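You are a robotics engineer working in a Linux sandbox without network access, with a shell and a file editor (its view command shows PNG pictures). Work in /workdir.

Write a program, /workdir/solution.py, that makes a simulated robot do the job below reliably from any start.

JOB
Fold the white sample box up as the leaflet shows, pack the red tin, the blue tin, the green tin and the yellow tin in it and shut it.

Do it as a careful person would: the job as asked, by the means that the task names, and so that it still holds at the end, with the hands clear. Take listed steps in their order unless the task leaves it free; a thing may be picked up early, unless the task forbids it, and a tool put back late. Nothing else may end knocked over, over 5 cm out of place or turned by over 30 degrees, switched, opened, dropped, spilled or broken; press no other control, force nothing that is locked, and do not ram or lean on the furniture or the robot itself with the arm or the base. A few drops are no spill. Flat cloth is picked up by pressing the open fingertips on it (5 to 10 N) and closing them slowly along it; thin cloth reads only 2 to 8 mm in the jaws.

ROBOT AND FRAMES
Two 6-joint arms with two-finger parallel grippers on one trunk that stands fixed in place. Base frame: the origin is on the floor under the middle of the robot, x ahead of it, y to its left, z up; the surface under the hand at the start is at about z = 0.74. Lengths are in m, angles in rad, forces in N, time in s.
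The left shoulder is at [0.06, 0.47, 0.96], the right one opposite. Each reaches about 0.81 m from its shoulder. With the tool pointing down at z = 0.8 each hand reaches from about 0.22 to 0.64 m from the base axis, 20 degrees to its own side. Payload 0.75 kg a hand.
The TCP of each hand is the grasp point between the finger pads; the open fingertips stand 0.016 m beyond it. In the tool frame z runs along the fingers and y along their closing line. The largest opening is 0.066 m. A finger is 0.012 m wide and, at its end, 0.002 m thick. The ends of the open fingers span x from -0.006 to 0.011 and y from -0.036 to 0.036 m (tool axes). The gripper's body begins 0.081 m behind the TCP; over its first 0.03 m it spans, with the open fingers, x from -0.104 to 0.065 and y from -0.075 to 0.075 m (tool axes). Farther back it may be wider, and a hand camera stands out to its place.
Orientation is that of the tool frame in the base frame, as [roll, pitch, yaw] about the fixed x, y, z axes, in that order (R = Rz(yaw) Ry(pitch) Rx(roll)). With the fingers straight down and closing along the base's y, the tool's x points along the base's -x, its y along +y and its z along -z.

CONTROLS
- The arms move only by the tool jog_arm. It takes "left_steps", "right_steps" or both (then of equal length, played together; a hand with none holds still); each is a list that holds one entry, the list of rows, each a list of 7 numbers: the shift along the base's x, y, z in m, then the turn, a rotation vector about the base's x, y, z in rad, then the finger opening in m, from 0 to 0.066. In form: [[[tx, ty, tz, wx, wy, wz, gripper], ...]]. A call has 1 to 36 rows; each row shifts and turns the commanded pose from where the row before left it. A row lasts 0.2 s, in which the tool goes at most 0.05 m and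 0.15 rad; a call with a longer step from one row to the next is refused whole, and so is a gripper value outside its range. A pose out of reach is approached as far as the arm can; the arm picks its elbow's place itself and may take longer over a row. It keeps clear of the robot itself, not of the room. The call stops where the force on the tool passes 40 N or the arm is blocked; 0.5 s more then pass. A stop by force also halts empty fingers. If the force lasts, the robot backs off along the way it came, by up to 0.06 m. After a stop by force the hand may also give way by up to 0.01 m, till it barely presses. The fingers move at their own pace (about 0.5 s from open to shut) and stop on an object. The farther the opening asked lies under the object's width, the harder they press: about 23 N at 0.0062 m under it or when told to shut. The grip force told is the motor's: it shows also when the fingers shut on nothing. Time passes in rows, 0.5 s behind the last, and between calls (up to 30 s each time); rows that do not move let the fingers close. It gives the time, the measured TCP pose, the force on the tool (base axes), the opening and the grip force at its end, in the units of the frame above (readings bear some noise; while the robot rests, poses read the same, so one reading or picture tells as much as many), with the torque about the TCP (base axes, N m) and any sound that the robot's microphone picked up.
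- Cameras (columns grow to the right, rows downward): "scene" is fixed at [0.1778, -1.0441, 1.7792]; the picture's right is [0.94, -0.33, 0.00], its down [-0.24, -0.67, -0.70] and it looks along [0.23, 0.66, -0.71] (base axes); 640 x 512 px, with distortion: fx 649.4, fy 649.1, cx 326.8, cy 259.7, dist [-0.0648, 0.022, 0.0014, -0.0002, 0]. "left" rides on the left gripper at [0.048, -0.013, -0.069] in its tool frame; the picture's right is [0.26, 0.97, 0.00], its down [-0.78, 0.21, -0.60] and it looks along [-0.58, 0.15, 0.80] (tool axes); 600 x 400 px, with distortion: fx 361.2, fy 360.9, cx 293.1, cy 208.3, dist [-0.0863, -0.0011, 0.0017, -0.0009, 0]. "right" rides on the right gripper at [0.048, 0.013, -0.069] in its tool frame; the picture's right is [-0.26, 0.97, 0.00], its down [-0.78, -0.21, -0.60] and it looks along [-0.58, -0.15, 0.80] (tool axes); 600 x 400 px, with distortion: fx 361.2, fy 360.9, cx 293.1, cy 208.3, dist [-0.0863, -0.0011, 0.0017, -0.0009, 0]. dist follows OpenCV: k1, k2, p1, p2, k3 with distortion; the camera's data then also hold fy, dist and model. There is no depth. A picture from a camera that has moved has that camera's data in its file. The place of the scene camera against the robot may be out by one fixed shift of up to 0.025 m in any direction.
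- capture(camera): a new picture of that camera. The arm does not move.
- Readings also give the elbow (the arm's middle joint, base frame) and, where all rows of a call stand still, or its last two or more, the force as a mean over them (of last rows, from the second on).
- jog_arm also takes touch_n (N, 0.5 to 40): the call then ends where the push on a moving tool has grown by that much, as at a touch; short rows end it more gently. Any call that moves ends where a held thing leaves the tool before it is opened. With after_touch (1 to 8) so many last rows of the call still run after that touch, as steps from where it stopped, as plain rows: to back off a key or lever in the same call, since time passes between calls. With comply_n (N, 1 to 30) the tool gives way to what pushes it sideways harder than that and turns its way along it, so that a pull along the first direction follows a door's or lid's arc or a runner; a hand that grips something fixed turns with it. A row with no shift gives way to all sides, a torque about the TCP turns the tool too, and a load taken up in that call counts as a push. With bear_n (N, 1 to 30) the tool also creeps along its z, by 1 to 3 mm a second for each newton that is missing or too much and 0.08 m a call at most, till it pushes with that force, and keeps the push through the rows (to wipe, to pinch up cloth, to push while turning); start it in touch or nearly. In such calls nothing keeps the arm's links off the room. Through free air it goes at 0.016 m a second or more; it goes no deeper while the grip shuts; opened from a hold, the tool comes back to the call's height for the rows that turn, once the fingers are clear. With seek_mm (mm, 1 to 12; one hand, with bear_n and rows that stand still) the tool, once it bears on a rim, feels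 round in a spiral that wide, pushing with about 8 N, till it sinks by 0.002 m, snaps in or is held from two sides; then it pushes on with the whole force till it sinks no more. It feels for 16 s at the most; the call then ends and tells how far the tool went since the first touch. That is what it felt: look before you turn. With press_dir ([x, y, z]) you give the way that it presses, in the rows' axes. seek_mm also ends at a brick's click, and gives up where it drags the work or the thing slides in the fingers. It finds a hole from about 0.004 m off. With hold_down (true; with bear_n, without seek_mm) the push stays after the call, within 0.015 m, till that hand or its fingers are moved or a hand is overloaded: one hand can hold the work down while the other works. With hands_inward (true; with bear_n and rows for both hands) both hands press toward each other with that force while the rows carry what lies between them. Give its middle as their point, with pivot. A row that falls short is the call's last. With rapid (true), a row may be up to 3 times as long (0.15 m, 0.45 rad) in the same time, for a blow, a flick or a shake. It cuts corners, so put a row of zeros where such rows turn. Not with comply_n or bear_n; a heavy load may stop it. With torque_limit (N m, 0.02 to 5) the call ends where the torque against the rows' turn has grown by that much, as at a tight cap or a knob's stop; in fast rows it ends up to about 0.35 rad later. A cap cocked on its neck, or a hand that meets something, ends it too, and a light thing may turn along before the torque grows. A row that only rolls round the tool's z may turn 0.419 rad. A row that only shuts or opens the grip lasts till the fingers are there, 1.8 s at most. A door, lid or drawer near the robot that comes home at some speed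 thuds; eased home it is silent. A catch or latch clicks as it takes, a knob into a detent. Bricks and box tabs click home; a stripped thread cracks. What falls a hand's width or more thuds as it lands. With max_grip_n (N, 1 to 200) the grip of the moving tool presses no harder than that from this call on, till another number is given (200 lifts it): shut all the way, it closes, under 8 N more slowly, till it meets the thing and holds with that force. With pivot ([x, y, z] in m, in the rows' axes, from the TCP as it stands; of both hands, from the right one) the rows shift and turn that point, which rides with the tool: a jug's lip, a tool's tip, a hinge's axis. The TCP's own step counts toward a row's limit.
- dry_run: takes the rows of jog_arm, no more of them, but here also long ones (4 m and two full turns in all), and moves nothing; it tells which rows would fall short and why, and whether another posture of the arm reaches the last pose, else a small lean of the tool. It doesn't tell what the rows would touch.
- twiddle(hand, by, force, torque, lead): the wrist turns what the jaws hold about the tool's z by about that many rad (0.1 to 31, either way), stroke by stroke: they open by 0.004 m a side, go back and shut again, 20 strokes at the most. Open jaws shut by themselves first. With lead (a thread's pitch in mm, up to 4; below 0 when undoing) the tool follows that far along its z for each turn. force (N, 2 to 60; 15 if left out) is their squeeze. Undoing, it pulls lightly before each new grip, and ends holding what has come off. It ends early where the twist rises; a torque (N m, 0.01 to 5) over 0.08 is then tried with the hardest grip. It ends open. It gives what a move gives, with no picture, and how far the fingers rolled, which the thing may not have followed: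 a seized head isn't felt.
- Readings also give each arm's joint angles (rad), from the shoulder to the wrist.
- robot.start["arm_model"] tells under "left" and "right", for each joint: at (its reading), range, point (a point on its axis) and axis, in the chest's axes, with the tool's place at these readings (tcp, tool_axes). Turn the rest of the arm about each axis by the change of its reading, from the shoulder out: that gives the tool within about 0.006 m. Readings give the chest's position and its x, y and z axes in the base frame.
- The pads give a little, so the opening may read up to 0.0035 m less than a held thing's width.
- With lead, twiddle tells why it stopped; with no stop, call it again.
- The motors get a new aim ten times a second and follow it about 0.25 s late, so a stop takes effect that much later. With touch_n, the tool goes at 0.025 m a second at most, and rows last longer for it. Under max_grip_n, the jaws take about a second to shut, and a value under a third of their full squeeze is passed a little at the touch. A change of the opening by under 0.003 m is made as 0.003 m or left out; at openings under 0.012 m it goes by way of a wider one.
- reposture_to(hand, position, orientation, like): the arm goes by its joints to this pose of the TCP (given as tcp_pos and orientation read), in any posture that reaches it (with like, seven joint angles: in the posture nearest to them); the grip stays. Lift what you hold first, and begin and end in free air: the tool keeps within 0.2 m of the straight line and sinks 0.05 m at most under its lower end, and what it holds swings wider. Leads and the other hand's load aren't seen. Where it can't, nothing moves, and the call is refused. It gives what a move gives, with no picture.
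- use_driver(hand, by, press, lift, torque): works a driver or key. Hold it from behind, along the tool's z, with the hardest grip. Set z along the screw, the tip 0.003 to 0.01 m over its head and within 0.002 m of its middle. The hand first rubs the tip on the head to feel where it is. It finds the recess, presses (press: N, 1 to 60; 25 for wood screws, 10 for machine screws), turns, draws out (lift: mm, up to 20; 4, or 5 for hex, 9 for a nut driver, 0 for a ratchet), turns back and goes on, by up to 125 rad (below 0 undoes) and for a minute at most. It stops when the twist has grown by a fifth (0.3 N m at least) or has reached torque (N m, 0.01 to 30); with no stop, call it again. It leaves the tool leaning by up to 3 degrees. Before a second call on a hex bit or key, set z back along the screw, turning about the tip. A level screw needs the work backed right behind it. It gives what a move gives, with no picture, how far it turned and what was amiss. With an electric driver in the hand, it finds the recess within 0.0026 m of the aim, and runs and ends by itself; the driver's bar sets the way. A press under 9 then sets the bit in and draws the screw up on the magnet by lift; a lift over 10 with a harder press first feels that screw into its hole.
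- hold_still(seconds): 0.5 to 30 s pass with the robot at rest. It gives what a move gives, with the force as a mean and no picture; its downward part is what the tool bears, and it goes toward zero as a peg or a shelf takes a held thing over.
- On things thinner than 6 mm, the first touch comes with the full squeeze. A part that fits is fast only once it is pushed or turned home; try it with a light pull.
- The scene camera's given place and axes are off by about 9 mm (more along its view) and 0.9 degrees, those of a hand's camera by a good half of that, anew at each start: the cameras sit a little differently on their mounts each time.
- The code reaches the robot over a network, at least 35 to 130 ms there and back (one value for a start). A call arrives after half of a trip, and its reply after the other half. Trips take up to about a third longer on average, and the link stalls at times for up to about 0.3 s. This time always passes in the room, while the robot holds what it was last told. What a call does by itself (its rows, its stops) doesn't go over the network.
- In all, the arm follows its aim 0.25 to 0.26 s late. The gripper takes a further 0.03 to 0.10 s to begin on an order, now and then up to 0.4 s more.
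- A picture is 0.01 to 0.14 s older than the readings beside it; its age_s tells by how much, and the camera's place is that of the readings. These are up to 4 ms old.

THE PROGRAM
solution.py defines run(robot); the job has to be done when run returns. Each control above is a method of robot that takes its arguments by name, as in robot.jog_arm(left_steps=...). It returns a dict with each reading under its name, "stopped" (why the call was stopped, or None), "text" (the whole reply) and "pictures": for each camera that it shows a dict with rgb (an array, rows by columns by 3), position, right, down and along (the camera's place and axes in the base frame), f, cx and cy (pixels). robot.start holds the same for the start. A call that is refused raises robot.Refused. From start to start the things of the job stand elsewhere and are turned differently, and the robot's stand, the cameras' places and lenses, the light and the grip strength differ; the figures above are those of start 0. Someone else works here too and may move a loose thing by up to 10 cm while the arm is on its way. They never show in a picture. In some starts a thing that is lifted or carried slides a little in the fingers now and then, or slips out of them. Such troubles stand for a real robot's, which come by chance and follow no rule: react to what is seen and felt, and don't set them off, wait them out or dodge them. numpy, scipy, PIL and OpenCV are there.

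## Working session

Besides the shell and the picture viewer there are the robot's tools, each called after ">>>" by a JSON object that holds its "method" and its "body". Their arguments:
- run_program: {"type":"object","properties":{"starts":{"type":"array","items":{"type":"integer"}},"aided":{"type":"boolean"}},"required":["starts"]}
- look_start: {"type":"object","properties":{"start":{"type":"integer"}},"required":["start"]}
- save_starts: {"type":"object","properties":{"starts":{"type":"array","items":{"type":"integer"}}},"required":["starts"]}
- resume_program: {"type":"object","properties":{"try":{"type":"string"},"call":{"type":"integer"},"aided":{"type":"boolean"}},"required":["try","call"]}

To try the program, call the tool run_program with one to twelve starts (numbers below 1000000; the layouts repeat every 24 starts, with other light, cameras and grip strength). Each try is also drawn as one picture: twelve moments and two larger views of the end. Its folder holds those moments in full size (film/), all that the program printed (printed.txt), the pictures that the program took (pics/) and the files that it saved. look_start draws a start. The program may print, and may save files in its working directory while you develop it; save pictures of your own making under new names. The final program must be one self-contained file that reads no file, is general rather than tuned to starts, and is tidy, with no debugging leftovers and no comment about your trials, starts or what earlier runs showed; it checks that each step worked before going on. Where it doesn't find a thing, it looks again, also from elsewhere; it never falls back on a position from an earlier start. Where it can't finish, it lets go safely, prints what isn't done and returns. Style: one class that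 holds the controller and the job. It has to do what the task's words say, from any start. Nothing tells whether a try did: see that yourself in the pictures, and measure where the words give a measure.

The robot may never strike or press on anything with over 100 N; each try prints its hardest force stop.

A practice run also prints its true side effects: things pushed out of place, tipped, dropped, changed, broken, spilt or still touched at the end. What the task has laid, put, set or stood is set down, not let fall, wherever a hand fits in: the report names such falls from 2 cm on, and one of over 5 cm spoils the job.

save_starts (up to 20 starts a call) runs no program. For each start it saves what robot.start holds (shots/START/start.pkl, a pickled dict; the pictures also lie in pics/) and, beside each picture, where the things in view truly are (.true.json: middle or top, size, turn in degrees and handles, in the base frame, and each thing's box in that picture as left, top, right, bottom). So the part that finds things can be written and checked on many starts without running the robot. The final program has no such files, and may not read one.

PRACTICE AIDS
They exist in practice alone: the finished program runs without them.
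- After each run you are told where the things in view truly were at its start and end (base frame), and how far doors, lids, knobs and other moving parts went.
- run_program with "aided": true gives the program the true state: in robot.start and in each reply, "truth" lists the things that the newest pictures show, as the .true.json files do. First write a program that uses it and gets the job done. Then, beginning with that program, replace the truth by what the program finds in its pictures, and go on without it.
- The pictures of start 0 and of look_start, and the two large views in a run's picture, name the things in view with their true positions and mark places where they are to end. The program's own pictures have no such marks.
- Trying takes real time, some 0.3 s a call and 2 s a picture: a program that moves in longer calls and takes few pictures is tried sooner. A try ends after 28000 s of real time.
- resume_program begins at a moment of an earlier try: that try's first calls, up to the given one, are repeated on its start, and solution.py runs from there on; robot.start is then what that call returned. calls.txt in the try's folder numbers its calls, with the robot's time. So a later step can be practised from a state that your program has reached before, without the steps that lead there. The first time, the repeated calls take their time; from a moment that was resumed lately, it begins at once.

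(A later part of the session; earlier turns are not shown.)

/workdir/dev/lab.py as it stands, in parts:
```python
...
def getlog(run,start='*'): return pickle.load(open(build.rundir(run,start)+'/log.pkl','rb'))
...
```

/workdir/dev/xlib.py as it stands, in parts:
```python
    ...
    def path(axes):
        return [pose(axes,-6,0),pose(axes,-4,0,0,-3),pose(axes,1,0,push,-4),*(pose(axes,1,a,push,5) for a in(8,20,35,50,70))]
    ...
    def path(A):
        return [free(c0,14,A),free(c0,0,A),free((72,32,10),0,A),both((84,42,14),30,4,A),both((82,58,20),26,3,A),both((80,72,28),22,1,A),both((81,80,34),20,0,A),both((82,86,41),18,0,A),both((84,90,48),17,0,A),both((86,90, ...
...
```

```bash
cd /workdir && cat dev/see.py dev/job.py
```

```text
    # ------------------------------------------------------------------ the box's shape

    def build_blank(self):
        """Lists the panels, and sample points along their edges."""
        def mirrored(outline):
            return [(-x, y) for x, y in outline[::-1]]

        self.names, self.parents, self.creases, self.outlines = [], [], [], []
        for name, parent, (x, y), (ax, ay), outline in BLANK:
            if name.endswith("*"):
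                kinds = ((" right", x, ay, outline), (" left", -x, -ay, mirrored(outline)))
            else:
                kinds = (("", x, ay, outline + mirrored(outline)),)
            for suffix, crease_x, axis_y, corners in kinds:
                self.parents.append(self.names.index(parent.replace("*", suffix)) if parent else None)
                self.names.append(name.replace("*", suffix))
                self.creases.append((np.array([crease_x, y, 0]) / 1000, np.array([ax, axis_y, 0.0])))
                self.outlines.append(np.array(corners, np.float32) / 1000)
        self.carries = np.eye(len(self.names), dtype=bool)
        for panel in range(len(self.names) - 1, 0, -1):
            self.carries[self.parents[panel]] |= self.carries[panel]
        inner = self.names.index("inner")
        solid = list(enumerate(self.outlines)) + [(inner, np.float32(tab) / 1000) for tab in (TAB, mirrored(TAB))]
        holes = [(0, np.float32(slot) / 1000) for slot in (SLOT, mirrored(SLOT))]
        samples = []
        for number, (panel, corners) in enumerate(solid + holes):
            for a, b in zip(corners, np.roll(corners, -1, 0)):
                count = max(int(np.linalg.norm(b - a) / 0.004), 1)
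                out = self.unit([b[1] - a[1], a[0] - b[0]])
                for share in (np.arange(count) + 0.5) / count:
                    point = a + share * (b - a)
                    beside = [other for other, shape in solid if number < len(solid)
                              and cv2.pointPolygonTest(shape, tuple(point + 0.0005 * out), False) > 0]
                    if panel not in beside:
                        samples.append([*point, 0, *out, 0, panel, max(panel, beside[0]) if beside else 0])
        samples = np.array(samples)
        self.edge_point, self.edge_out = samples[:, :3], samples[:, 3:6]
        self.edge_panel, self.edge_crease = samples[:, 6:].T.astype(int)
        grid = np.stack(np.meshgrid(np.arange(-0.12, 0.13, 0.015), np.arange(-0.155, 0.3, 0.015), 0), -1).reshape(-1, 3)
        owner, inside = np.nonzero([self.outside(panel, grid) < 0 for panel in range(len(self.names))])
        self.card_point, self.card_panel = np.r_[self.edge_point, grid[inside]], np.r_[self.edge_panel, owner]

    def panels(self, fold=None):
        """Origin and axes that take each panel from the flat blank to its place in the room."""
        fold = self.fold if fold is None else fold
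        origins, axes = [self.box_place], [self.box_axes]
        for panel in range(1, len(self.names)):
            point, axis = self.creases[panel]
            parent = self.parents[panel]
            axes.append(axes[parent] @ self.turn(axis * fold[panel]))
            origins.append(origins[parent] + (axes[parent] - axes[panel]) @ point)
        return np.array(origins), np.array(axes)

    def outside(self, panel, points):
        """How far points in a panel's plane lie outside its outline; negative within."""
        corners = self.outlines[panel]
        along = np.roll(corners, -1, 0) - corners
        normals = self.unit(np.c_[along[:, 1], -along[:, 0]])
        return (points[..., :2] @ normals.T - (corners * normals).sum(1)).max(-1)

    def at(self, x, y, z):
        """A point given in mm from the middle of the box's floor, z from the table."""
        return self.box_place + self.box_axes @ (np.array([x, y, z]) / 1000 - Z * CARD / 2)

    def folded(self, angles):
        """The creases' angles with those of some panels, given by name in degrees, replaced."""
        fold = self.fold.copy()
        for name, degrees in angles.items():
            fold[self.names.index(name)] = np.radians(degrees)
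        return fold

    def on(self, name, point, degrees=None):
        """Where a point of a panel, in mm as on the flat blank, lies with this panel, or those named, folded so."""
        angles = degrees if isinstance(degrees, dict) else {} if degrees is None else {name: degrees}
        origins, axes = self.panels(self.folded(angles))
        panel = self.names.index(name)
        return origins[panel] + axes[panel] @ np.array(point) / 1000

    def angle(self, name):
        return np.degrees(self.fold[self.names.index(name)])

    def set_angle(self, name, degrees):
        self.fold[self.names.index(name)] = np.radians(degrees)

    def box_yaw(self):
        return np.arctan2(self.box_axes[1, 0], self.box_axes[0, 0])

    # ------------------------------------------------------------------ pictures

    @staticmethod
    def project(view, points):
        """Pixels of points in the room."""
        place, axes = view["pose"]
        local = (points - place) @ axes
        x, y = (local[..., k] / np.maximum(local[..., 2], 1e-4) for k in (0, 1))
        k1, k2, p1, p2, _ = view["dist"]
        x, y = np.clip(x, -1.3, 1.3), np.clip(y, -1.0, 1.0)
        r2 = x * x + y * y
        gain = 1 + k1 * r2 + k2 * r2 * r2
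        return np.stack([(x * gain + 2 * p1 * x * y + p2 * (r2 + 2 * x * x)) * view["f"] + view["cx"],
                         (y * gain + 2 * p2 * x * y + p1 * (r2 + 2 * y * y)) * view["fy"] + view["cy"]], -1)

    @staticmethod
    def pick(image, pixels, beyond=0):
        """Values of an image at an array of pixels (rows of lists of them)."""
        pixels = pixels.astype(np.float32)
        return cv2.remap(image, pixels[..., 0], pixels[..., 1], cv2.INTER_LINEAR, borderValue=beyond)

    def snap(self, hand):
        return self.make_view(hand, self.call("capture", camera=hand)["pictures"][hand])

    def make_view(self, hand, picture):
        """A hand camera's picture with its true pose, its whiteness and where the dark robot hides things."""
        rgb = picture["rgb"].astype(np.float32)
        white = cv2.GaussianBlur(rgb.min(2), (0, 0), 0.7)
        level = np.percentile(white, 97)
        dark = (cv2.GaussianBlur(rgb.max(2), (0, 0), 1.0) < 0.4 * level).astype(np.uint8)
        dark = cv2.dilate(cv2.morphologyEx(dark, cv2.MORPH_OPEN, np.ones((13, 13))), np.ones((11, 11)))
        return dict(picture, hand=hand, q=self.joints(hand), pose=self.camera(hand), white=white / level, dark=dark,
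                    opening=self.reading[hand + "_grip_width"])

    def visible_edges(self, view, fold=None, only=None):
        """Points on the box's edges that a view shows: place, way along the edge, way off the card, panel."""
        fold = self.fold if fold is None else fold
        origins, axes = self.panels(fold)
        eye = view["pose"][0]
        keep = (self.edge_crease == 0) | (np.abs(fold[self.edge_crease]) > 0.7)
        if only is not None:
            keep &= only[self.edge_panel]
        panel, crease = self.edge_panel[keep], self.edge_crease[keep]
        points = origins[panel] + np.einsum("nij,nj->ni", axes[panel], self.edge_point[keep])
        out = np.einsum("nij,nj->ni", axes[panel], self.edge_out[keep])
        normal = axes[panel][:, :, 2]
        facing = (self.unit(eye - points) * normal).sum(1)
        points = points + np.sign(facing)[:, None] * normal * CARD / 2
        sees_inside = ((eye - origins) * axes[:, :, 2]).sum(1) > 0
        neighbour = np.where(crease == panel, np.array([0] + self.parents[1:])[crease], crease)
        keep = (np.abs(facing) > 0.1) & ((crease == 0) | ((facing < 0) & sees_inside[neighbour]))
        for other in range(len(self.names)):
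            near, far = (eye - origins[other]) @ axes[other], (points - origins[other]) @ axes[other]
            through = (near[2] * far[:, 2] < 0) & (np.abs(far[:, 2]) > 0.002) & (panel != other)
            if through.any():
                hit = near + (far[through] - near) * (near[2] / (near[2] - far[through, 2:]))
                keep[through] &= self.outside(other, hit) > 0.002
        return points[keep], np.cross(normal, out)[keep], out[keep], panel[keep]

    def edge_profiles(self, view, edges, reach):
        """Across each edge point: the drop in whiteness at offsets up to reach, and where the picture tells it."""
        points, along, out, _ = edges
        pixels = self.project(view, points)
        tangent = self.unit(self.project(view, points + 1e-4 * along) - pixels)
        across = np.c_[tangent[:, 1], -tangent[:, 0]]
        across *= np.sign(((self.project(view, points + 1e-4 * out) - pixels) * across).sum(1))[:, None]
        offsets = np.arange(-reach - 2, reach + 2.01, 0.5)
        spots = pixels[:, None] + offsets[:, None] * across[:, None]
        white = self.pick(view["white"], spots)
        clear = self.pick(view["dark"], spots, 1) == 0
        clear &= np.all((spots > 3) & (spots < np.array(view["white"].shape[::-1]) - 4), axis=2)
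        return pixels, across, offsets[2:-2], white[:, :-4] - white[:, 4:], clear[:, 2:-2]

    def match_edges(self, view, reach):
        """Pairs the visible edge points with the nearest card edges in the picture."""
        edges = self.visible_edges(view)
        pixels, across, offsets, drop, clear = self.edge_profiles(view, edges, reach)
        peak = (drop >= np.roll(drop, 1, 1)) & (drop > np.roll(drop, -1, 1)) & (np.abs(offsets) <= reach)
        merit = (peak & clear & (drop > 0.04)) * np.minimum(drop, 0.15) * np.exp(-0.5 * (offsets / reach) ** 2)
        good = np.flatnonzero((merit.max(1) > 0) & clear[:, len(offsets) // 2])
        best = merit[good].argmax(1)
        before, here, after = (drop[good, best + k] for k in (-1, 0, 1))
        offset = offsets[best] + 0.25 * (before - after) / (before - 2 * here + after - 1e-9)
        return edges[0][good], edges[3][good], pixels[good] + offset[:, None] * across[good], across[good]

    def fit_box(self, view, shift, lift, bend, reaches, slack=1.0):
        """Fits the box's pose and creases, and the camera's pose, to a view; returns how many edge points agree.

        shift, lift and bend say how far the box may have slid, risen and folded (m, m, rad per crease);
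        slack scales how far the camera may lie from where the calibration puts it.
        """
        spread = np.r_[[0.001 * slack] * 3, [0.005 * slack] * 3, shift, shift, lift, lift * 8, lift * 8, shift * 8,
                       np.broadcast_to(bend, self.fold.shape)[1:]] + 1e-7
        total = np.zeros(len(spread))
        for reach in reaches:
            points, panel, found, across = self.match_edges(view, reach)
            if len(points) < 12:
                return 0
            origins, axes = self.panels()
            pixels = self.project(view, points)
            miss = ((pixels - found) * across).sum(1)
            slope = np.stack([((self.project(view, points + 1e-5 * e) - pixels) * across).sum(1)
                              for e in (X, Y, Z)], 1) / 1e-5
            columns = [-slope, -np.cross(points - view["pose"][0], slope),
                       slope, np.cross(points - self.box_place, slope)]
            for k, (point, axis) in list(enumerate(self.creases))[1:]:
                lever = points - origins[k] - axes[k] @ point
                columns.append(np.cross(lever, slope) @ (axes[k] @ axis) * self.carries[k, panel])
            jacobian = np.column_stack(columns)
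            step = np.zeros(len(spread))
            for scale in np.maximum(reach / np.array([2.0, 3.0, 4.0, 5.0]), 0.8):
                weight = 0.2 / scale ** 2 / (1 + ((miss + jacobian @ step) / scale) ** 2) ** 2
                step = -np.linalg.solve(jacobian.T @ (weight[:, None] * jacobian) + np.diag(spread ** -2.0),
                                        jacobian.T @ (weight * miss) + total / spread ** 2)
            total += step
            view["pose"] = (view["pose"][0] + step[:3], self.turn(step[3:6]) @ view["pose"][1])
            self.box_place = self.box_place + step[6:9]
            self.box_axes = self.turn(step[9:12]) @ self.box_axes
            self.fold = self.fold + np.r_[0, step[12:]]
        return int(np.sum(np.abs(miss + jacobian @ step) < 1.0))

    def find_blank(self, view):
        """Searches the whole table for the flat blank; returns how well its shape matches."""
        cell = 0.004
        xs, ys = np.meshgrid(np.arange(-0.1, 1.0, cell), np.arange(-0.55, 0.6, cell))
        pixels = self.project(view, np.stack([xs, ys, np.full_like(xs, TABLE + CARD)], -1))
        seen = self.pick(view["dark"], pixels, 1) == 0
        rgb = cv2.GaussianBlur(view["rgb"].astype(np.float32), (0, 0), 1.0)
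        pale = self.pick(rgb[..., 2] / (rgb[..., 0] + 1), pixels)
        bright = seen & (self.pick(view["white"], pixels) > 0.5)
        if bright.sum() < 500:
            return 0.0
        limit = cv2.threshold(np.uint8(np.clip(pale[bright], 0, 1.27) * 200), 0, 1, cv2.THRESH_OTSU)[0] / 200
        evidence = np.float32(np.where(bright & (pale > limit), 1, -1) * seen)
        best = (0.0,)
        for yaw in np.radians(np.arange(-180, 180, 3)):
            shape = np.zeros((171, 171), np.uint8)
            for outline in self.outlines:
                corners = outline @ self.turn(Z * yaw)[:2, :2].T / cell + 85
                cv2.fillPoly(shape, [np.round(corners * 16).astype(np.int32)], 1, shift=4)
            pattern = 2 * np.float32(shape) - cv2.dilate(shape, np.ones((9, 9)))
            _, score, _, (column, row) = cv2.minMaxLoc(cv2.matchTemplate(evidence, pattern, cv2.TM_CCORR))
            best = max(best, (score / np.abs(pattern).sum(), xs[0, column + 85], ys[row + 85, 0], yaw))
        if best[0] > 0:
            self.box_place = np.array([best[1], best[2], TABLE + CARD / 2])
            self.box_axes = self.turn(Z * best[3])
        return best[0]

    # ------------------------------------------------------------------ calibration

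    def fit_mount(self, hand, views):
        """Finds the camera's place on the hand from the outline of the open fingers."""
        shade = np.max([view["rgb"].max(2) for view in views], axis=0).astype(np.float32)
        shade = cv2.GaussianBlur(shade / np.percentile(shade, 80), (0, 0), 0.7)
        points, along = [], []
        for side in (1, -1):
            y = views[0]["opening"] / 2 - 0.0002
            for start, way, lengths, sense in (([0.0087, y + 0.003, TIP[2]], [0.195, 0.454, -1], (0.002, 0.022), 1),
                                               ([-0.0008, y, TIP[2]], [-0.377, 0.107, -1], (0.002, 0.022), -1),
                                               ([-0.0008, y, TIP[2]], X, (0.002, 0.0075), 1)):
                for length in np.linspace(*lengths, 8):
                    points.append((start + length * np.array(way)) * [1, side, 1])
                    along.append(np.array(way) * [1, side, 1] * side * sense)
        points, along = np.array(points), np.array(along)

        def pixels(shift, of):
            return self.project(dict(views[0], pose=(CAMERA_PLACE[hand] + shift, self.turn(CAMERA_TURN[hand]))), of)

        shift = np.zeros(3)
        for reach in (70, 50, 30, 15, 8, 4):
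            here = pixels(shift, points)
            tangent = self.unit(pixels(shift, points + 1e-5 * along) - here)
            across = np.c_[tangent[:, 1], -tangent[:, 0]]
            offsets = np.arange(-reach - 3, reach + 3, 0.25)
            profile = self.pick(shade, here[:, None] + offsets[:, None] * across[:, None], 1)
            rise = (profile[:, 16:-8] - profile[:, 8:-16]) * (profile[:, :-24] < 0.4)
            found = here + offsets[12 + rise.argmax(1), None] * across
            fit = least_squares(lambda s: ((pixels(s, points) - found) * across).sum(1), shift,
                                loss="soft_l1", f_scale=reach / 8, x_scale=0.001)
            shift = fit.x
        if np.median(np.abs(fit.fun)) > 1.0:
            raise Unfinished(f"the {hand} camera does not show its fingers clearly")
        return shift

    def sight_blank(self, view):
        """Finds the flat blank in a view alone; keeps its edge points, in the blank's axes, with the view."""
        if self.find_blank(view) < 0.1:
            return False
        agreeing = self.fit_box(view, 0.05, 0.02, 0, (20, 14, 9, 6, 4, 3, 2), slack=0)
        points, _, found, across = self.match_edges(view, 2)
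        view["marks"] = (points - self.box_place) @ self.box_axes, found, across
        return agreeing > 80 and agreeing > 0.75 * self.edges_in_sight(view)

    def edges_in_sight(self, view):
        return int(self.edge_profiles(view, self.visible_edges(view), 0)[4].all(1).sum())

    def calibrate(self, views):
        """Finds both arms' true geometry and the blank's pose; returns each view's share of edge points that fit."""
        size = len(ARM_SPREAD)
        centre = np.zeros((2, size))
        centre[:, 11:14] = [self.fit_mount(hand, [view for view in views if view["hand"] == hand]) for hand in HANDS]
        spread = ARM_SPREAD.copy()
        spread[11:14] = 0.0003
        levers = np.array([TIP - CAMERA_PLACE[hand] for hand in HANDS])

        def misses(values):
            arms, (x, y, yaw) = values[3:3 + 2 * size].reshape(2, size), values[:3]
            plays = values[3 + 2 * size:].reshape(-1, 6)
            prior = arms - centre
            prior[:, 11:14] += np.cross(arms[:, 14:17], levers)
            parts = []
            for view, play in zip(views, plays):
                points, found, across = view["marks"]
                pose = self.camera(view["hand"], view["q"] + play, arms[HANDS.index(view["hand"])])
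                pixels = self.project(dict(view, pose=pose), points @ self.turn(Z * yaw).T + [x, y, TABLE + CARD / 2])
                parts.append(((pixels - found) * across).sum(1) / 1.5)
            return parts + [(prior / spread).ravel(), (plays / np.repeat([0.001, 0.003], 3)).ravel()]

        guess = np.r_[self.box_place[:2], self.box_yaw(), centre.ravel(), np.zeros(6 * len(views))]
        values = least_squares(lambda v: np.concatenate(misses(v)), guess, x_scale=0.01, max_nfev=10, ftol=1e-4).x
        self.calibration = dict(zip(HANDS, values[3:3 + 2 * size].reshape(2, size)))
        self.box_place = np.array([*values[:2], TABLE + CARD / 2])
        self.box_axes = self.turn(Z * values[2])
        return [np.mean(np.abs(part) < 0.7) for part in misses(values)[:len(views)]]

    # ------------------------------------------------------------------ getting ready

    def viewpoint(self, hand, target, axes, distance):
        """Place of the fingertips at which the camera has a target in the free part of its picture."""
        ray = self.turn(CAMERA_TURN[hand]) @ self.unit([0, -0.18, 1])
        return target - axes @ (CAMERA_PLACE[hand] - TIP + distance * ray)

    def look_for_blank(self):
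        for hand, target in (("left", (0.42, 0.06)), ("right", (0.42, 0.0)), ("left", (0.36, 0.2)),
                             ("right", (0.4, -0.15)), ("left", (0.55, 0.1))):
            axes = self.pointing(-50 * SIDE[hand], 0)
            self.travel(hand, self.viewpoint(hand, np.array([*target, TABLE]), axes, 0.38), axes)
            found = self.sight_blank(self.snap(hand))
            if found and hand == "left":
                return
            self.park(hand)
            if found:
                return
        raise Unfinished("the flat box was not found")

    def survey_poses(self, hand, count, seed):
        """Poses, as unlike one another as can be, from which the camera sees much of the blank."""
        random = np.random.default_rng(seed)
        card, poses = self.card_points(), []
        for _ in range(4000):
            azimuth, tilt, roll, distance = random.uniform([-90, -5, -180, 0.2], [90, 45, 180, 0.29])
            axes = self.pointing(azimuth - 50 * SIDE[hand], tilt, roll)
            place = self.viewpoint(hand, self.at(0, random.uniform(-50, 110), 0), axes, distance)
            q = self.joints_for(hand, place, axes)
            if (self.joint_room(q) > 0.12 and place[2] > 0.83 and self.camera(hand, q)[1][2] @ [0, -0.18, 1] < -0.7
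                    and self.free_gap(hand, q, OPEN, card) > 0.05):
                poses.append((place, axes, q))
            if len(poses) == 120:
                break
        chosen = poses[:1]
        while 0 < len(chosen) < count:
            chosen.append(max(poses, key=lambda a: min(np.linalg.norm((a[2] - b[2]) * [3, 2, 1, 1, 1, 0.5])
                                                       for b in chosen)))
        return sorted(chosen, key=lambda pose: pose[2][5])

    def survey(self):
        """Finds the blank and, from many views of it, where the hands truly are."""
        for attempt in range(3):
            self.look_for_blank()
            views = []
            for hand in HANDS:
                for place, axes, _ in self.survey_poses(hand, 8, attempt):
                    self.travel(hand, place, axes)
                    view, box = self.snap(hand), (self.box_place, self.box_axes)
                    if self.sight_blank(view):
                        views.append(view)
                    self.box_place, self.box_axes = box
                self.park(hand)
            while min(sum(view["hand"] == hand for view in views) for hand in HANDS) >= 5:
                shares = self.calibrate(views)
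                if min(shares) > 0.85:
                    return
                del views[int(np.argmin(shares))]
        raise Unfinished("the arms could not be calibrated on the flat box")

    def get_ready(self):
        for hand in HANDS:
            self.take_over(hand)
        self.clear()
        self.survey()
```

```bash
cd /workdir && cat dev/fold.py dev/xlib.py dev/x9.py dev/x6.py dev/devtail.py dev/build.py dev/fake.py dev/n.sh dev/lab.py dev/show.py
```

```text
    # ------------------------------------------------------------------ handling the box

    def look(self, hand, x=0, y=0, z=20, distance=0.27):
        """Takes the hand's camera to where it sees a part of the box, and fits the box to the picture."""
        target = self.at(x, y, z)
        axes = self.choose(hand, self.around(-60 * SIDE[hand], 5),
                           lambda axes: [(self.viewpoint(hand, target, axes, distance), axes)], OPEN, 0.03)
        self.travel(hand, self.viewpoint(hand, target, axes, distance), axes, OPEN)
        self.refit(hand)

    @staticmethod
    def finger_at(point, axes, toward, opening=OPEN):
        """The pose that has one fingertip at a point and the other one toward a direction from it."""
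        return point + axes[:, 1] * np.sign(axes[:, 1] @ toward) * opening / 2, axes, opening

    def face(self, name, degrees=None):
        """The way that a panel's inside faces."""
        return self.on(name, (0, 0, 1000), degrees) - self.on(name, (0, 0, 0), degrees)

    def come_down(self, hand, pose, height=0.03):
        self.travel(hand, pose[0] + height * Z, *pose[1:3])
        self.move(hand, (pose[0] + 0.006 * Z, pose[1]), (pose[0] + 0.002 * Z, pose[1]), pose, step=0.01)

    def lift_off(self, hand, height=0.05):
        place, axes = self.tip(hand, self.goal[hand])
        self.move(hand, (place, axes, self.grip[hand], 0 * Z), (place + 0.006 * Z, axes), (place + height * Z, axes),
                  step=0.012)

    def work(self, hand, poses, step=0.004):
        """Moves one hand while the other one, which holds the box down, bears against its pushes."""
        holder = OTHER[hand]
        track = self.line(hand, poses, step)
        down = self.force[holder] * Z
        return self.drive({hand: track, holder: [(self.goal[holder], self.grip[holder], down - force * [0.7, 0.7, 0])
                                                 for _, _, force in track]})

    def hold(self, hand, x, y, tilt=40):
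        """Holds the box's floor down with the shut fingers."""
        place = self.at(x, y, 2)
        axes = self.choose(hand, self.around(-80 * SIDE[hand], tilt), lambda axes: [(place, axes), (place + 0.06 * Z, axes)], 0)
        self.come_down(hand, (place, axes, 0), 0.06)
        self.press(hand, -15 * Z)

    def slide_box(self, hand, goal):
        """Drags the box under the open fingertips to a place, square to the robot."""
        start, yaw = self.at(0, 0, 2), self.box_yaw()
        shift = np.r_[goal - start[:2], 0]

        def path(axes):
            return [(start + share * shift, self.turn(-Z * yaw * share) @ axes) for share in np.linspace(0, 1, 7)]

        axes = self.choose(hand, self.around(-55 * SIDE[hand] - np.degrees(yaw) / 2, 15, 0, (50, 30, 0)), path, OPEN)
        self.come_down(hand, (start, axes, OPEN), 0.06)
        self.press(hand, -5 * Z)
        self.move(hand, *path(axes), step=0.003)
        self.lift_off(hand, 0.06)
        self.box_place, self.box_axes = self.box_place + shift, np.eye(3)

    # ------------------------------------------------------------------ the folds

    def side_axes(self, hand, sign, path):
        lean = self.turn(self.box_axes[:, 1] * np.radians(6 * sign))
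        return self.choose(hand, [lean @ axes for axes in self.around(-90 * SIDE[hand], 30, 0, (0, 10, 0))], path, OPEN)

    def pry_side(self, hand, name, y, push=12):
        """Lifts a flat side by the grip of a fingertip's corner on its edge."""
        sign = np.sign(self.creases[self.names.index(name)][0][0])
        inward = -sign * self.box_axes[:, 0]

        def pose(axes, depth, angle, force=0, lift=0):
            point = self.on(name, (sign * (130.8 - depth), y, -1.5), angle)
            corner = 0.0047 * axes[:, 0] * np.sign(axes[2, 0])
            bend = self.turn(self.box_axes[:, 1] * np.radians(-sign * angle))
            return *self.finger_at(point + corner, axes, inward), bend @ (force * inward + lift * Z)

        def path(axes):
            return [pose(axes, -6, 0), pose(axes, -4, 0, 0, -3), pose(axes, 1, 0, push, -4),
                    *(pose(axes, 1, angle, push, 2) for angle in (5, 15, 25, 35))]

        axes = self.side_axes(hand, sign, path)
        self.come_down(hand, path(axes)[0])
        self.work(hand, path(axes)[1:], 0.003)
        away = pose(axes, 1, 35)
        self.work(hand, [away, (away[0] - 0.015 * inward, axes), (away[0] - 0.015 * inward + 0.02 * Z, axes)], 0.008)
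        self.set_angle(name, 18)

    def bend_side(self, hand, name, y, degrees, seconds):
        """Bends a side that is off the table well past upright and holds it there, so that the crease sets."""
        sign = np.sign(self.creases[self.names.index(name)][0][0])
        inward = -sign * self.box_axes[:, 0]

        def pose(axes, angle, push):
            point = self.on(name, (sign * 130.8, y, -1.5), angle) - 0.012 * Z
            if angle > 90:
                point = self.on(name, (sign * 118.8, y, -1.5), angle)
            point[2] = max(point[2], TABLE + 0.001)
            return *self.finger_at(point, axes, inward), push * self.face(name, max(angle, 60))

        def path(axes):
            first = pose(axes, self.angle(name), 0)
            return [(first[0] - 0.009 * inward, *first[1:]), first,
                    *(pose(axes, angle, 5) for angle in np.linspace(self.angle(name), degrees, 10))]

        axes = self.side_axes(hand, sign, path)
        self.come_down(hand, path(axes)[0], 0.04)
        self.work(hand, path(axes)[1:])
        self.call("hold_still", seconds=seconds)
        self.work(hand, [pose(axes, angle, 0) for angle in (110, 90, 70, 50)], 0.008)
        self.lift_off(hand)
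        self.set_angle(name, 75)

    def fold_ear(self, hand, name, degrees, seconds):
        """Sweeps an ear in with the shut fingers and holds it there."""
        x, y = np.sign(self.outlines[self.names.index(name)].mean(0))

        def pose(axes, angle, push=0.0):
            return self.on(name, (x * 114, y * 110, -8), angle), axes, 0, push * self.face(name, angle)

        def path(axes):
            return [pose(axes, self.angle(name) - 25),
                    *(pose(axes, angle, 1) for angle in np.linspace(self.angle(name), degrees, 10))]

        axes = self.choose(hand, self.around(-50 * SIDE[hand], 5, 0, (30, 15, 90)), path, 0)
        self.come_down(hand, path(axes)[0], 0.05)
        self.work(hand, path(axes)[1:], 0.006)
        self.call("hold_still", seconds=seconds)
        self.work(hand, [pose(axes, angle) for angle in (135, 110, 85, 60)], 0.008)
        self.lift_off(hand, 0.04)
        self.set_angle(name, 85)
def pry_front(s,hand,push=10):
    inward=s.box_axes[:,1]
    def pose(axes,depth,angle,force=0,lift=0):
        point=s.on('inner',(0,-163+depth,-1.5),{'rim':angle*.55,'inner':angle*.45})
        corner=0.0047*axes[:,0]*np.sign(axes[2,0])
        bend=s.turn(s.box_axes[:,0]*np.radians(-angle))
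        return *s.finger_at(point+corner,axes,inward),bend@(force*inward+lift*Z)
    def path(axes):
        return [pose(axes,-6,0),pose(axes,-4,0,0,-3),pose(axes,1,0,push,-4),*(pose(axes,1,a,push,5) for a in(8,20,35,50,70))]
    lean=s.turn(s.box_axes[:,0]*np.radians(8))
    axes=s.choose(hand,[lean@A for A in s.around(0,5,0,(0,10,0))],path,OPEN)
    s.come_down(hand,path(axes)[0]); s.work(hand,path(axes)[1:],0.003)
    s.call('hold_still',seconds=2); away=pose(axes,1,70)
    s.work(hand,[away,(away[0]-0.025*inward,axes),(away[0]-0.025*inward+0.02*Z,axes)],0.008)
    return axes
def chain(f,r,i): return {'front':f,'rim':r,'inner':i}
def raise_front(s,hand,A0):
    inward=s.box_axes[:,1]
    def ax(t): return s.tool_axes(s.box_axes@[0,np.sin(np.radians(t)),-np.cos(np.radians(t))],A0[:,1])
    def pose(t,d,c,push):
        p=s.on('inner',(0,-127.5-d,-1.5),chain(*c)); p[2]=max(p[2],TABLE+0.003)
        return *s.finger_at(p,ax(t),inward,0.036),push*s.face('inner',chain(*c))
    c0=[s.angle(n) for n in('front','rim','inner')]
    first=pose(40,22,c0,0); first=(first[0]-(s.on('inner',(0,-149.5,-1.5))[2]-TABLE-0.003)*Z,*first[1:])
    s.come_down(hand,(first[0]-0.02*inward,*first[1:]),0.04)
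    s.work(hand,[first,pose(40,20,(20,25,10),2.5),pose(40,20,(45,30,12),2.5),pose(40,20,(70,30,12),2.5),pose(40,20,(88,32,12),2.5)])
    s.snap(hand); s.call('hold_still',seconds=2)
    s.work(hand,[pose(40,20,(70,20,8),0),pose(40,20,(45,15,6),0)],0.008)
    s.lift_off(hand); s.set_angle('front',50); s.set_angle('rim',17); s.set_angle('inner',6)
def lock_front(s,hand):
    ex,ey,ez=s.box_axes.T
    def span(near,far,A):
        c=s.unit(far-near); along=np.cross(c,ex)
        return (near+far)/2,s.tool_axes(along,c*np.sign(A[:,1]@ey)),np.linalg.norm(far-near)
    def free(c,off,A):
        far=s.on('inner',(0,-127.5-25,-1.5-off),chain(*c)); return span(far-0.04*s.unit(ey+ez),far,A)
    def both(c,h,off,A):
        return *span(s.on('front',(0,-81.5-h,-1.5-off),chain(*c)),s.on('inner',(0,-127.5-25,-1.5),chain(*c)),A),np.interp(sum(c),[140,180,220,260],[3,5,4,0])*s.unit(s.face('inner',chain(*c))*[1,sum(c)<180,1])
    c0=[s.angle(n) for n in('front','rim','inner')]
    def path(A):
        return [free(c0,14,A),free(c0,0,A),free((72,32,10),0,A),both((84,42,14),30,4,A),both((82,58,20),26,3,A),both((80,72,28),22,1,A),both((81,80,34),20,0,A),both((82,86,41),18,0,A),both((84,90,48),17,0,A),both((86,90,58),16,0,A),both((88,90,68),15,0,A),both((90,90,78),14,0,A),both((90,90,88),14,0,A)]
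    A=s.choose(hand,s.around(0,0,0,(0,0,0)),path,0.03)
    P=path(A)
    s.come_down(hand,P[0],0.04); s.work(hand,P[1:]); s.snap(hand)
    s.work(hand,[(*P[-1][:2],0)]); s.call('hold_still',seconds=2); s.snap(hand); s.snap(OTHER[hand])
    s.work(hand,[(*P[-1][:2],0.04)]); s.lift_off(hand)
def turn_ear(s,hand,name,degrees=146):
    x,y=np.sign(s.outlines[s.names.index(name)].mean(0)); side='side '+name.split()[-1]
    def pose(axes,ear,wall,opening):
        return s.on(name,(x*119,y*105,0),{name:ear,side:wall}),s.turn(Z*np.radians(x*y*max(ear,-10)))@axes,opening
    def path(axes):
        first=max(s.angle(name),-10)
        return [pose(axes,s.angle(name),s.angle(side),0.04),pose(axes,first,s.angle(side),0.001),*(pose(axes,e,84,0.001) for e in np.linspace(first,degrees,9)[1:])]
    axes=s.choose(hand,s.around(90,0,0,(0,0,0)),path,0.04); P=path(axes)
    s.come_down(hand,P[0]); s.work(hand,[P[1],P[1],P[1]]+P[2:],0.006); s.call('hold_still',seconds=3)
    s.work(hand,[pose(axes,125,85,.001),pose(axes,105,86,.001),pose(axes,85,90,.001),*[pose(axes,85,90,0.03)]*3],0.006); s.lift_off(hand,0.04)
    s.set_angle(name,85)
def exp(s):
    global SPLIT
    s.use_truth(); s.lift_off('left'); s.hold('left',30,62); s.use_truth()
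    for n in('front ear left',):
        turn_ear(s,'right',n); s.refit('right'); s.tell(n)
    s.clear(); s.hold('left',0,50); s.use_truth(); s.mark('ears')
    assert min(s.angle(n) for n in s.names if 'ear' in n)>65
    A=pry_front(s,'right'); s.refit('right'); s.mark('pried'); s.tell()
    raise_front(s,'right',A); s.refit('right'); s.tell(); s.mark('raised')
    SPLIT=1
    lock_front(s,'right'); s.refit('right'); s.tell(); s.look('right',0,-60)
def exp(s):
    s.clear(); s.hold('left',0,-20); s.use_truth()
    for n in('side right','side left'):
        for N in (5,8,11,14):
            s.pry_side('right',n,-25,N); s.refit('right'); s.tell(f'pried {N}')
            if s.angle(n)>8: break
    s.mark('pried')
    s.clear(); s.hold('left',0,20); s.look('right')
    for n,sec in(('side right',4),('side left',10)):
        s.bend_side('right',n,-20,140,sec); s.refit('right'); s.look('right'); s.tell('bent'); s.mark(n)
    for n,d,sec in(('front ear right',165,2),('front ear left',160,5)):
        s.fold_ear('right',n,d,sec); s.look('right'); s.tell(n)
    s.mark('front ears')
    s.clear(); s.hold('right',0,0); s.look('left')
    for n,d,sec in(('back ear right',150,3),('back ear left',160,2)):
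        s.fold_ear('left',n,d,sec); s.look('left'); s.tell(n)
    s.clear()


import pickle, copy, time, traceback, base64, zlib
np.set_printoptions(suppress=True, linewidth=200, precision=4)
def rd(v,n=0): 
    a=np.round(np.asarray(v,float),n); return (a.astype(int) if n==0 else a).tolist()
SPLIT=0; HALT=True
NOSTATE=('robot','log','states','names','parents','creases','outlines','carries','edge_point','edge_out','edge_panel','edge_crease','card_point','card_panel','notes')
TN={'left side':'side left','right side':'side right','left front ear':'front ear left','right front ear':'front ear right','left back ear':'back ear left','right back ear':'back ear right','front wall':'front','wall top':'rim','inner wall':'inner','back wall':'back','lid':'lid','left lid wing':'wing left','right lid wing':'wing right','tuck flap':'flap','lid flap':'flap'}
SHORT={'side left':'sL','side right':'sR','front ear left':'feL','front ear right':'feR','back ear left':'beL','back ear right':'beR','wing left':'wL','wing right':'wR'}
class Dev(BoxPacker):
    def __init__(s,robot):
        s.log={}; s.states={}; s.n=0; s.notes=[]; s.tr={}
        if STATE:
            st=pickle.loads(zlib.decompress(base64.b64decode(STATE)))
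            class R: start=st['reading']
            super().__init__(R); s.robot=robot; s.__dict__.update(st)
            if 'left_tcp_pos' in robot.start:
                d=max(np.abs(np.array(robot.start[h+'_tcp_pos'])-s.reading[h+'_tcp_pos']).max() for h in HANDS)
                if d>0.0005: print('resume differs',d)
                s.reading=robot.start
        else: super().__init__(robot)
        s.log[s.n]=('start',{},dict(robot.start)); s.eat(robot.start)
    def eat(s,r):
        for t in r.get('truth',[]): s.tr[t['name'].replace('white sample box ','')]=dict(t,n=s.n)
    def keep(s):
        st={k:v for k,v in s.__dict__.items() if k not in NOSTATE}
        st['reading']={k:v for k,v in s.reading.items() if k not in('pictures','arm_model','text')}
        s.states[s.n]=copy.deepcopy(st)
    def mark(s,name):
        s.keep(); print(f'== {name} @{s.n} t={s.reading["time_s"]:.0f}')
    def note(s,*a): s.notes.append(f'{s.n}: '+' '.join(map(str,a)))
    def call(s,name,**k):
        r=super().call(name,**k); s.n+=1; s.log[s.n]=(name,k,dict(r)); s.eat(r); s.keep()
        if name!='capture': s.note(*[f"{h[0]}{rd(s.inbox(s.tip(h)[0]))} e{rd((s.tip(h)[0]-s.tip(h,s.goal[h])[0])@s.box_axes*1000)} g{r[h+'_grip_width']*1000:.0f} F{np.linalg.norm(r[h+'_wrist_force']):.0f}" for h in HANDS if h+'_steps' in k],s.truth(),'<'+[f.name for f in traceback.extract_stack() if f.name not in('call','drive','move','press')][-1])
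        for key in r:
            if 'reach' in key: print(s.n,key,r[key])
        if r['stopped']:
            print(s.n,'STOP',r['stopped'][:110])
            if HALT: raise SystemError('stop')
        for key in r:
            if 'sound' in key or 'heard' in key: print(s.n,key,r[key])
        return r
    def near(s,h,places,az,tilt,roll,grip=0,need=0.008):
        W=s.box_axes@s.pointing(az,tilt,roll); card=s.card_points(); C=[]
        for a in range(az-60,az+61,10):
            for t in range(tilt-30,tilt+31,5):
                for r in range(-180,180,10):
                    A=s.box_axes@s.pointing(a,t,r); M=W.T@A
                    C.append((-(M[2,2]+abs(M[0,0]+M[1,1])+1e-3*M[0,0]),a,t,r,A))
        for c,a,t,r,A in sorted(C,key=lambda c:c[0]):
            if all(s.ease(h,p,A,grip,card)>need for p in places):
                if (a,t,r)!=(az,tilt,roll): print('  use',h,a,t,r)
                return A
        raise Unfinished('no orientation')
    def refit(s,hand,*a,**k):
        if getattr(s,'cheat',True): s.snap(hand); s.use_truth()
        else: super().refit(hand,*a,**k)
    def work(s,hand,poses,*a,**k):
        if not SPLIT: return super().work(hand,poses,*a,**k)
        for i in range(0,len(poses),SPLIT): r=super().work(hand,poses[i:i+SPLIT],*a,**k)
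        return r
    def choose(s,hand,wishes,path,grip,*a,**k):
        try: return super().choose(hand,wishes,path,grip,*a,**k)
        except Unfinished:
            o=OTHER[hand]
            for A in(wishes[0],wishes[0]*[-1,-1,1]):
                T=[]
                for p in path(A):
                    q=s.joints_for(hand,*p[:2]); T.append([*np.degrees(np.minimum(q-JOINT_LOW,JOINT_HIGH-q)),1000*s.room_gap(s.hand_points(p[:2],grip)[1]),1000*s.hand_distance(s.card_points(),p[:2],grip)[1],1000*s.arm_gap({hand:q,o:s.joints(o)},{hand:grip,o:s.grip[o]})])
                print('  why (joints, room, card, arm):',rd(np.min(T,0)),'at',rd(np.argmin(T,0)))
            raise
    def scene(s): s.call('capture',camera='scene')
    def inbox(s,p): return (p-s.box_place)@s.box_axes*1000+[0,0,1.5]
    def truth(s):
        b=s.tr.get('white sample box')
        if not b: return ''
        return f"box {rd(np.array(b['centre'])*1000)} y{b['yaw']:.0f} t{b['tilt']:.0f} "+' '.join(f"{SHORT.get(TN.get(k,k),TN.get(k,k))}{'' if t['n']==s.n else '?'}={t['now']:.0f}" for k,t in s.tr.items() if 'now' in t and abs(t['now'])>=1)
    def tell(s,name='',*hands):
        print(s.n,name,*[f"{h[0]}{rd(s.inbox(s.tip(h)[0]),1)} e{rd((s.tip(h)[0]-s.tip(h,s.goal[h])[0])@s.box_axes*1000,1)}" for h in hands],s.truth())
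    def use_truth(s):
        for k,t in s.tr.items():
            if k in TN: s.set_angle(TN[k],t['now'])
        p,y=s.true_pose(); d,dy,c=getattr(s,'gauge',(np.array([.0028,-.0023,0]),-0.006,np.array([.433,.072,0])))
        s.box_place=c+s.turn(Z*dy)@(p-c)+d; s.box_place[2]=TABLE+CARD/2; s.box_axes=s.turn(Z*(y+dy))
    def true_pose(s):
        b=s.tr['white sample box']; P=[(np.zeros(3),b['centre'])]+[(s.creases[s.names.index(TN[k])][0],t['pivot']) for k,t in s.tr.items() if k in('left side','right side','front wall','back wall') and t['n']==b['n']]
        a,w=np.array(P).transpose(1,0,2); a0,w0=a-a.mean(0),w-w.mean(0); y0=np.radians(b['yaw'])
        y=np.arctan2((a0[:,0]*w0[:,1]-a0[:,1]*w0[:,0]).sum()+0.003*np.sin(y0),(a0*w0)[:,:2].sum()+0.003*np.cos(y0))
        return w.mean(0)-s.turn(Z*y)@a.mean(0),y
    def sight_blank(s,v):
        r=super().sight_blank(v); s.note('sight',r,len(v.get('marks',[[]])[0])); return r
    def calibrate(s,views):
        r=super().calibrate(views); s.note('calib',rd(r,2))
        if s.tr: p,y=s.true_pose(); s.gauge=(s.box_place-p,s.box_yaw()-y,p); s.note('gauge',s.gauge)
        for h in HANDS: s.note(h,rd(np.degrees(s.calibration[h][:6]),1),rd(s.calibration[h][6:]*1000,1))
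        return r
    def save(s):
        pickle.dump(s.log,open('log.pkl','wb')); pickle.dump(s.states,open('states.pkl','wb')); open('notes.txt','w').write('\n'.join(s.notes)+'\n')
def run(robot):
    s=Dev(robot)
    try: exp(s)
    except Exception: print('\n'.join(l for l in traceback.format_exc().split('\n') if not l.startswith('    '))[-500:])
    finally: s.mark('end'); s.save()
import sys,glob,pickle,base64,zlib,os
D=os.path.dirname(os.path.abspath(__file__))+'/'
PARTS=['core.py','plan.py','see.py','job.py','fold.py']
def source(): return ''.join(open(D+p).read() for p in PARTS)
def rundir(run,start='*'): return sorted(glob.glob(f'/workdir/runs/{int(run):03d}_start{start}'))[0]
if __name__=='__main__':
    state=''
    if len(sys.argv)>2:
        st=pickle.load(open(rundir(sys.argv[2],sys.argv[3])+'/states.pkl','rb'))[int(sys.argv[4])]
        state=base64.b64encode(zlib.compress(pickle.dumps(st))).decode()
    src=source()+open(D+'devtail.py').read()+open(D+'xlib.py').read()+open(D+sys.argv[1]+'.py').read()+f'STATE={state!r}\n'
    compile(src,'solution.py','exec'); open('/workdir/solution.py','w').write(src)
"""dry test of an experiment with an ideal robot (no pictures)"""
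import sys,pickle,numpy as np
from scipy.spatial.transform import Rotation as Ro
G={}; exec(compile(open('/workdir/solution.py').read(),'/workdir/solution.py','exec'),G)
class Fake:
    class Refused(Exception): pass
    def __init__(s): s.start={} if G['STATE'] else pickle.load(open('/workdir/shots/%s/start.pkl'%(sys.argv[1:] or ['7'])[0],'rb')); s.t=0
    def reply(s):
        r={'stopped':None,'text':'','time_s':s.t}
        for h in G['HANDS']:
            _,_,p,A,_=s.d.links(h,s.d.goal[h]); r[h+'_tcp_pos']=p; r[h+'_orientation']=Ro.from_matrix(A).as_euler('xyz'); r[h+'_grip_width']=s.d.grip[h]; r[h+'_joint angles']=[0]*7
            r[h+'_mean force']=r[h+'_wrist_torque']=r[h+'_wrist_force']=[0,0,0]
            if s.d.joint_room(s.d.goal[h])<0: print('   !! joint room',h,s.d.goal[h])
            g=s.d.room_gap(s.d.hand_points(s.d.tip(h,s.d.goal[h]),0)[1])
            if g<0.003: print('   !! room',h,g)
        gap=s.d.arm_gap(s.d.goal,s.d.grip)
        if gap<0.004: print('   !! arm gap',round(gap,3))
        return r
    def jog_arm(s,**k): s.t+=0.6+0.2*len((k.get('left_steps') or k.get('right_steps'))[0]); return s.reply()
    def reposture_to(s,**k): return s.reply()
    def dry_run(s,**k): return {'text':''}
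    def hold_still(s,**k): return s.reply()
    def capture(s,camera): return {'stopped':None,'pictures':PICS}
PICS=pickle.load(open('/workdir/shots/7/start.pkl','rb'))['pictures']
f=Fake(); d=G['Dev'](f); f.d=d
if not G['STATE']:
    def sight(v): d.box_place=np.array([.433,.072,.7415]); return True
    G['Dev'].sight_blank=lambda s,v:sight(v); G['Dev'].calibrate=lambda s,v:[1]
G['Dev'].refit=lambda *a,**k:None
if G['STATE'] and d.tr and getattr(d,'cheat',True): d.use_truth()
G['Dev'].use_truth=lambda *a,**k:None
G['exp'](d)
#!/bin/bash
# notes of the last run, without travel lines and unchanged noise
cat $(ls -d /workdir/runs/* | tail -1)/notes.txt | grep -v '<travel' | sed -E "s/ (${1:-zz})\??=-?[0-9]+//g"
import sys,pickle,numpy as np,cv2
sys.path.insert(0,'/workdir/dev')
import build
from vis import mosaic
STATE=''
exec(compile(build.source()+open(build.D+'devtail.py').read(),'/workdir/solution.py','exec'))
def getlog(run,start='*'): return pickle.load(open(build.rundir(run,start)+'/log.pkl','rb'))
def getstates(run,start='*'): return pickle.load(open(build.rundir(run,start)+'/states.pkl','rb'))
def getdev(run,n,start='*'):
    st=getstates(run,start)[n]
    class R: start=st['reading']
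    s=Dev(R); s.__dict__.update(st); return s
def pics(run,start='*',lo=0,hi=9999,cams=None):
    out=[]
    for n,(name,k,r) in getlog(run,start).items():
        if name=='capture' and lo<=n<=hi and (not cams or k['camera'][0] in cams):
            im=r['pictures'][k['camera']]['rgb'].copy(); cv2.putText(im,f"{n} {k['camera']}",(5,20),0,0.7,(255,0,0),2); out.append(im)
    return out
import sys; sys.path.insert(0,'/workdir/dev')
from lab import *
a=sys.argv[1:]
run,_,st=a[0].partition('_')
P=pics(run,st or '*',int(a[1]) if len(a)>1 else 0,int(a[2]) if len(a)>2 else 9999,a[3] if len(a)>3 else None)
n=int(a[4]) if len(a)>4 else 3
mosaic(P,min(n,len(P)),'/workdir/v/a.png',float(a[5]) if len(a)>5 else 1)
```

```bash
cd /workdir && ls runs/031_start7 runs/031_start7/film; dev/n.sh 'beL|beR' | tail -25; cat dev/vis.py; python3 - <<'E'
import sys; sys.path.insert(0,'dev')
from lab import *
L=getlog(31)
print(L[228][2]['text'])
E
```

```text
runs/031_start7:
calls.txt
film
film.png
log.pkl
notes.txt
pics
printed.txt
solution.py
states.pkl

runs/031_start7/film:
00_353s.png
01_373s.png
02_393s.png
03_415s.png
04_440s.png
05_466s.png
06_466s.png
07_492s.png
08_519s.png
09_550s.png
10_581s.png
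11_602s.png
194: r[-90, -105, 31] e[0, 0, 2] g40 F5 box [401, 5, 741] y-1 t0 sL=88 feL=5 sR=90 feR?=83 <come_down
195: l[33, 61, 6] e[4, -3, 4] g0 F24 r[-77, -55, 32] e[2, 1, 2] g2 F9 box [401, 3, 741] y-1 t0 sL=85 feL=146 sR=90 feR?=83 <work
196: box [401, 3, 741] y-1 t0 sL=85 feL=146 sR=90 feR?=83 <turn_ear
197: l[34, 61, 5] e[5, -3, 3] g0 F25 r[-63, -81, 29] e[2, -1, 0] g30 F19 box [402, 3, 741] y-1 t0 sL=87 feL=83 sR=90 feR=83 <work
198: r[-64, -82, 68] e[1, -1, -1] g30 F9 box [402, 3, 741] y-1 t0 sL=87 feL=83 sR=90 feR?=83 <lift_off
201: l[30, 66, 71] e[2, 0, -1] g0 F8 box [400, 4, 742] y-1 t0 sL=87 feL=83 sR=90 feR=83 <lift_off
204: l[1, 47, 6] e[1, -3, 4] g0 F15 box [402, 3, 741] y0 t0 sL=87 feL=83 sR=90 feR=83 <come_down
205: l[1, 47, 6] e[1, -3, 4] g0 F27 box [402, 3, 741] y0 t0 sL=87 feL=83 sR=90 feR=83 <hold
207: r[6, -136, 8] e[1, 0, 2] g66 F7 box [402, 2, 741] y0 t0 sL=87 feL=83 sR=90 feR=83 <come_down
208: l[2, 47, 6] e[2, -3, 4] g0 F27 r[4, -107, 38] e[-1, -1, -5] g66 F21 box [403, 2, 741] y0 t0 sL=87 feL=83 front=3 rim=48 inner=14 sR=90 feR=83 <work
209: box [403, 2, 741] y0 t0 sL=87 feL=83 front=4 rim=50 inner=13 sR=90 feR=83 <pry_front
210: l[2, 47, 6] e[2, -3, 4] g0 F29 r[6, -133, 62] e[1, -1, -1] g66 F9 box [403, 2, 741] y0 t0 sL=87 feL=83 rim=24 sR=90 feR=83 <work
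213: r[1, -154, 16] e[1, -1, 2] g36 F13 box [403, 2, 741] y0 t0 sL=87 feL=83 rim=24 sR=90 feR=83 <come_down
214: l[1, 47, 6] e[2, -4, 4] g0 F25 r[1, -54, 74] e[1, -1, 0] g36 F16 box [404, 2, 741] y0 t0 sL=87 feL=89 front=84 rim=41 inner=6 sR=88 feR=89 <work
216: box [404, 2, 741] y0 t0 sL=87 feL=89 front=86 rim=40 inner=6 sR=88 feR=89 <raise_front
217: l[1, 47, 6] e[2, -4, 4] g0 F26 r[0, -108, 63] e[0, 0, -1] g36 F17 box [404, 2, 741] y0 t0 sL=87 feL=83 front=45 rim=25 inner=2 sR=88 feR=84 <work
218: r[1, -109, 114] e[1, 0, 0] g36 F9 box [404, 2, 741] y0 t0 sL=87 feL=83 front=45 rim=25 inner=2 sR=88 feR=84 <lift_off
221: r[0, -149, 41] e[0, -1, 1] g40 F13 box [404, 1, 741] y0 t0 sL=87 feL=83 front=45 rim=25 inner=2 sR=88 feR=84 <come_down
222: l[1, 48, 6] e[3, -4, 4] g0 F26 r[0, -136, 44] e[0, -1, -1] g40 F13 box [404, 1, 741] y0 t0 sL=87 feL=83 front=46 rim=25 inner=2 sR=88 feR=84 <work
223: l[1, 48, 6] e[3, -4, 4] g0 F24 r[2, -100, 55] e[2, -3, 1] g40 F15 box [404, 1, 741] y0 t0 sL=87 feL=88 front=75 rim=29 inner=2 sR=88 feR=88 <work
224: l[1, 48, 6] e[3, -4, 4] g0 F22 r[1, -78, 48] e[1, -1, 1] g43 F15 box [404, 1, 741] y0 t0 sL=87 feL=89 front=89 rim=36 inner=4 sR=88 feR=89 <work
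225: l[1, 48, 6] e[3, -4, 4] g0 F22 r[0, -74, 42] e[0, 0, 2] g43 F6 box [404, 1, 741] y0 t0 sL=87 feL=90 front=91 rim=48 inner=8 sR=88 feR=90 <work
226: l[1, 48, 6] e[3, -4, 4] g0 F23 r[0, -71, 35] e[0, 1, 1] g38 F14 box [404, 1, 741] y0 t0 sL=88 feL=89 front=88 rim=73 inner=10 sR=88 feR=89 <work
227: l[1, 48, 6] e[3, -4, 4] g0 F22 r[0, -72, 28] e[0, 0, -1] g35 F16 box [404, 1, 741] y0 t0 sL=89 feL=89 front=86 rim=95 inner=10 sR=89 feR=89 <work
228: l[1, 47, 6] e[3, -4, 4] g0 F4 r[1, -70, 27] e[1, 1, 2] g30 F3 box [404, 1, 741] y0 t0 sL=90 feL=90 front=87 rim=98 inner=15 sR=90 feR=90 <work
from base import *
def proj(pic,P,cam=None):
    p,R=cam if cam is not None else campose(pic)
    X=(np.asarray(P)-p)@R; z=np.maximum(X[...,2],1e-4); x=X[...,0]/z; y=X[...,1]/z
    k1,k2,p1,p2,_=pic['dist']; r2=np.minimum(x*x+y*y,2.0); f=1+k1*r2+k2*r2*r2
    return np.stack([(x*f+2*p1*x*y+p2*(r2+2*x*x))*pic['f']+pic['cx'],(y*f+p1*(r2+2*y*y)+2*p2*x*y)*pic['fy']+pic['cy']],-1)
def campose(pic):
    R=np.c_[pic['right'],pic['down'],pic['along']]; u,_,v=np.linalg.svd(R)
    return np.array(pic['position']),u@v
def rays(pic,uv):
    K=np.array([[pic['f'],0,pic['cx']],[0,pic['fy'],pic['cy']],[0,0,1]])
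    n=cv2.undistortPoints(np.array(uv,float).reshape(-1,1,2),K,np.array(pic['dist'],float)).reshape(-1,2)
    return np.c_[n,np.ones(len(n))]
def rectify(pic,cam,c,yaw,z=0.743,res=0.0005):
    X,Y=np.meshgrid(np.arange(-0.16,0.16,res),np.arange(0.33,-0.2,-res))
    P=np.stack([X,Y,0*X],-1)@Rz(yaw).T+[c[0],c[1],z]
    uv=proj(pic,P,cam).astype(np.float32)
    return cv2.remap(pic['rgb'],uv[...,0],uv[...,1],cv2.INTER_CUBIC)
def mosaic(L,n,path,sc=1):
    L=[cv2.resize(np.ascontiguousarray(a),None,fx=sc,fy=sc,interpolation=cv2.INTER_AREA if sc<1 else cv2.INTER_CUBIC) for a in L]
    H=max(a.shape[0] for a in L);W=max(a.shape[1] for a in L)
    L=[np.pad(a,((0,H-a.shape[0]),(0,W-a.shape[1]),(0,0))) for a in L]
    while len(L)%n: L.append(L[0]*0)
    cv2.imwrite(path,np.vstack([np.hstack(L[i:i+n]) for i in range(0,len(L),n)])[:,:,::-1])
def load(n,s="*"):
    import glob
    return pickle.load(open(sorted(glob.glob(f'/workdir/runs/{n:03d}_start{s}'))[0]+'/log.pkl','rb'))
time_s: 601.8
left_tcp_pos: [0.4133, 0.0572, 0.7659]
left_orientation: [-3.128, 0.751, 1.751]
left_wrist_force: [2.6, -2.9, 0.7]
left_wrist_torque: [0.3, -0.22, 0.14]
left_grip_width: 0.0
left_gripper_force: 14.9
left_joint angles: [0.698, 0.726, 0.0, 1.733, 1.435, 0.466, -1.969]
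left_elbow: [0.2469, 0.3131, 1.1449]
right_tcp_pos: [0.4059, -0.0709, 0.7814]
right_orientation: [2.745, 0.017, 3.128]
right_wrist_force: [-1.0, -1.7, 2.3]
right_wrist_torque: [0.07, -0.04, 0.05]
right_grip_width: 0.0302
right_gripper_force: 0.8
right_joint angles: [0.756, 0.686, 0.0, 1.566, 0.457, 0.648, 0.433]
right_elbow: [0.232, -0.308, 1.1538]
left joints allow a turn about the tool's z of: [1.047, -5.061]
right joints allow a turn about the tool's z of: [2.618, -3.491]
chest position: [-0.0004, 0.0, 0.9601]
chest axes: [[1.0, 0.0, 0.0003], [0.0, 1.0, -0.0001], [-0.0003, 0.0001, 1.0]]
stopped in row 2 (right hand): the held thing left the tool; the commanded pose is now the measured one
```

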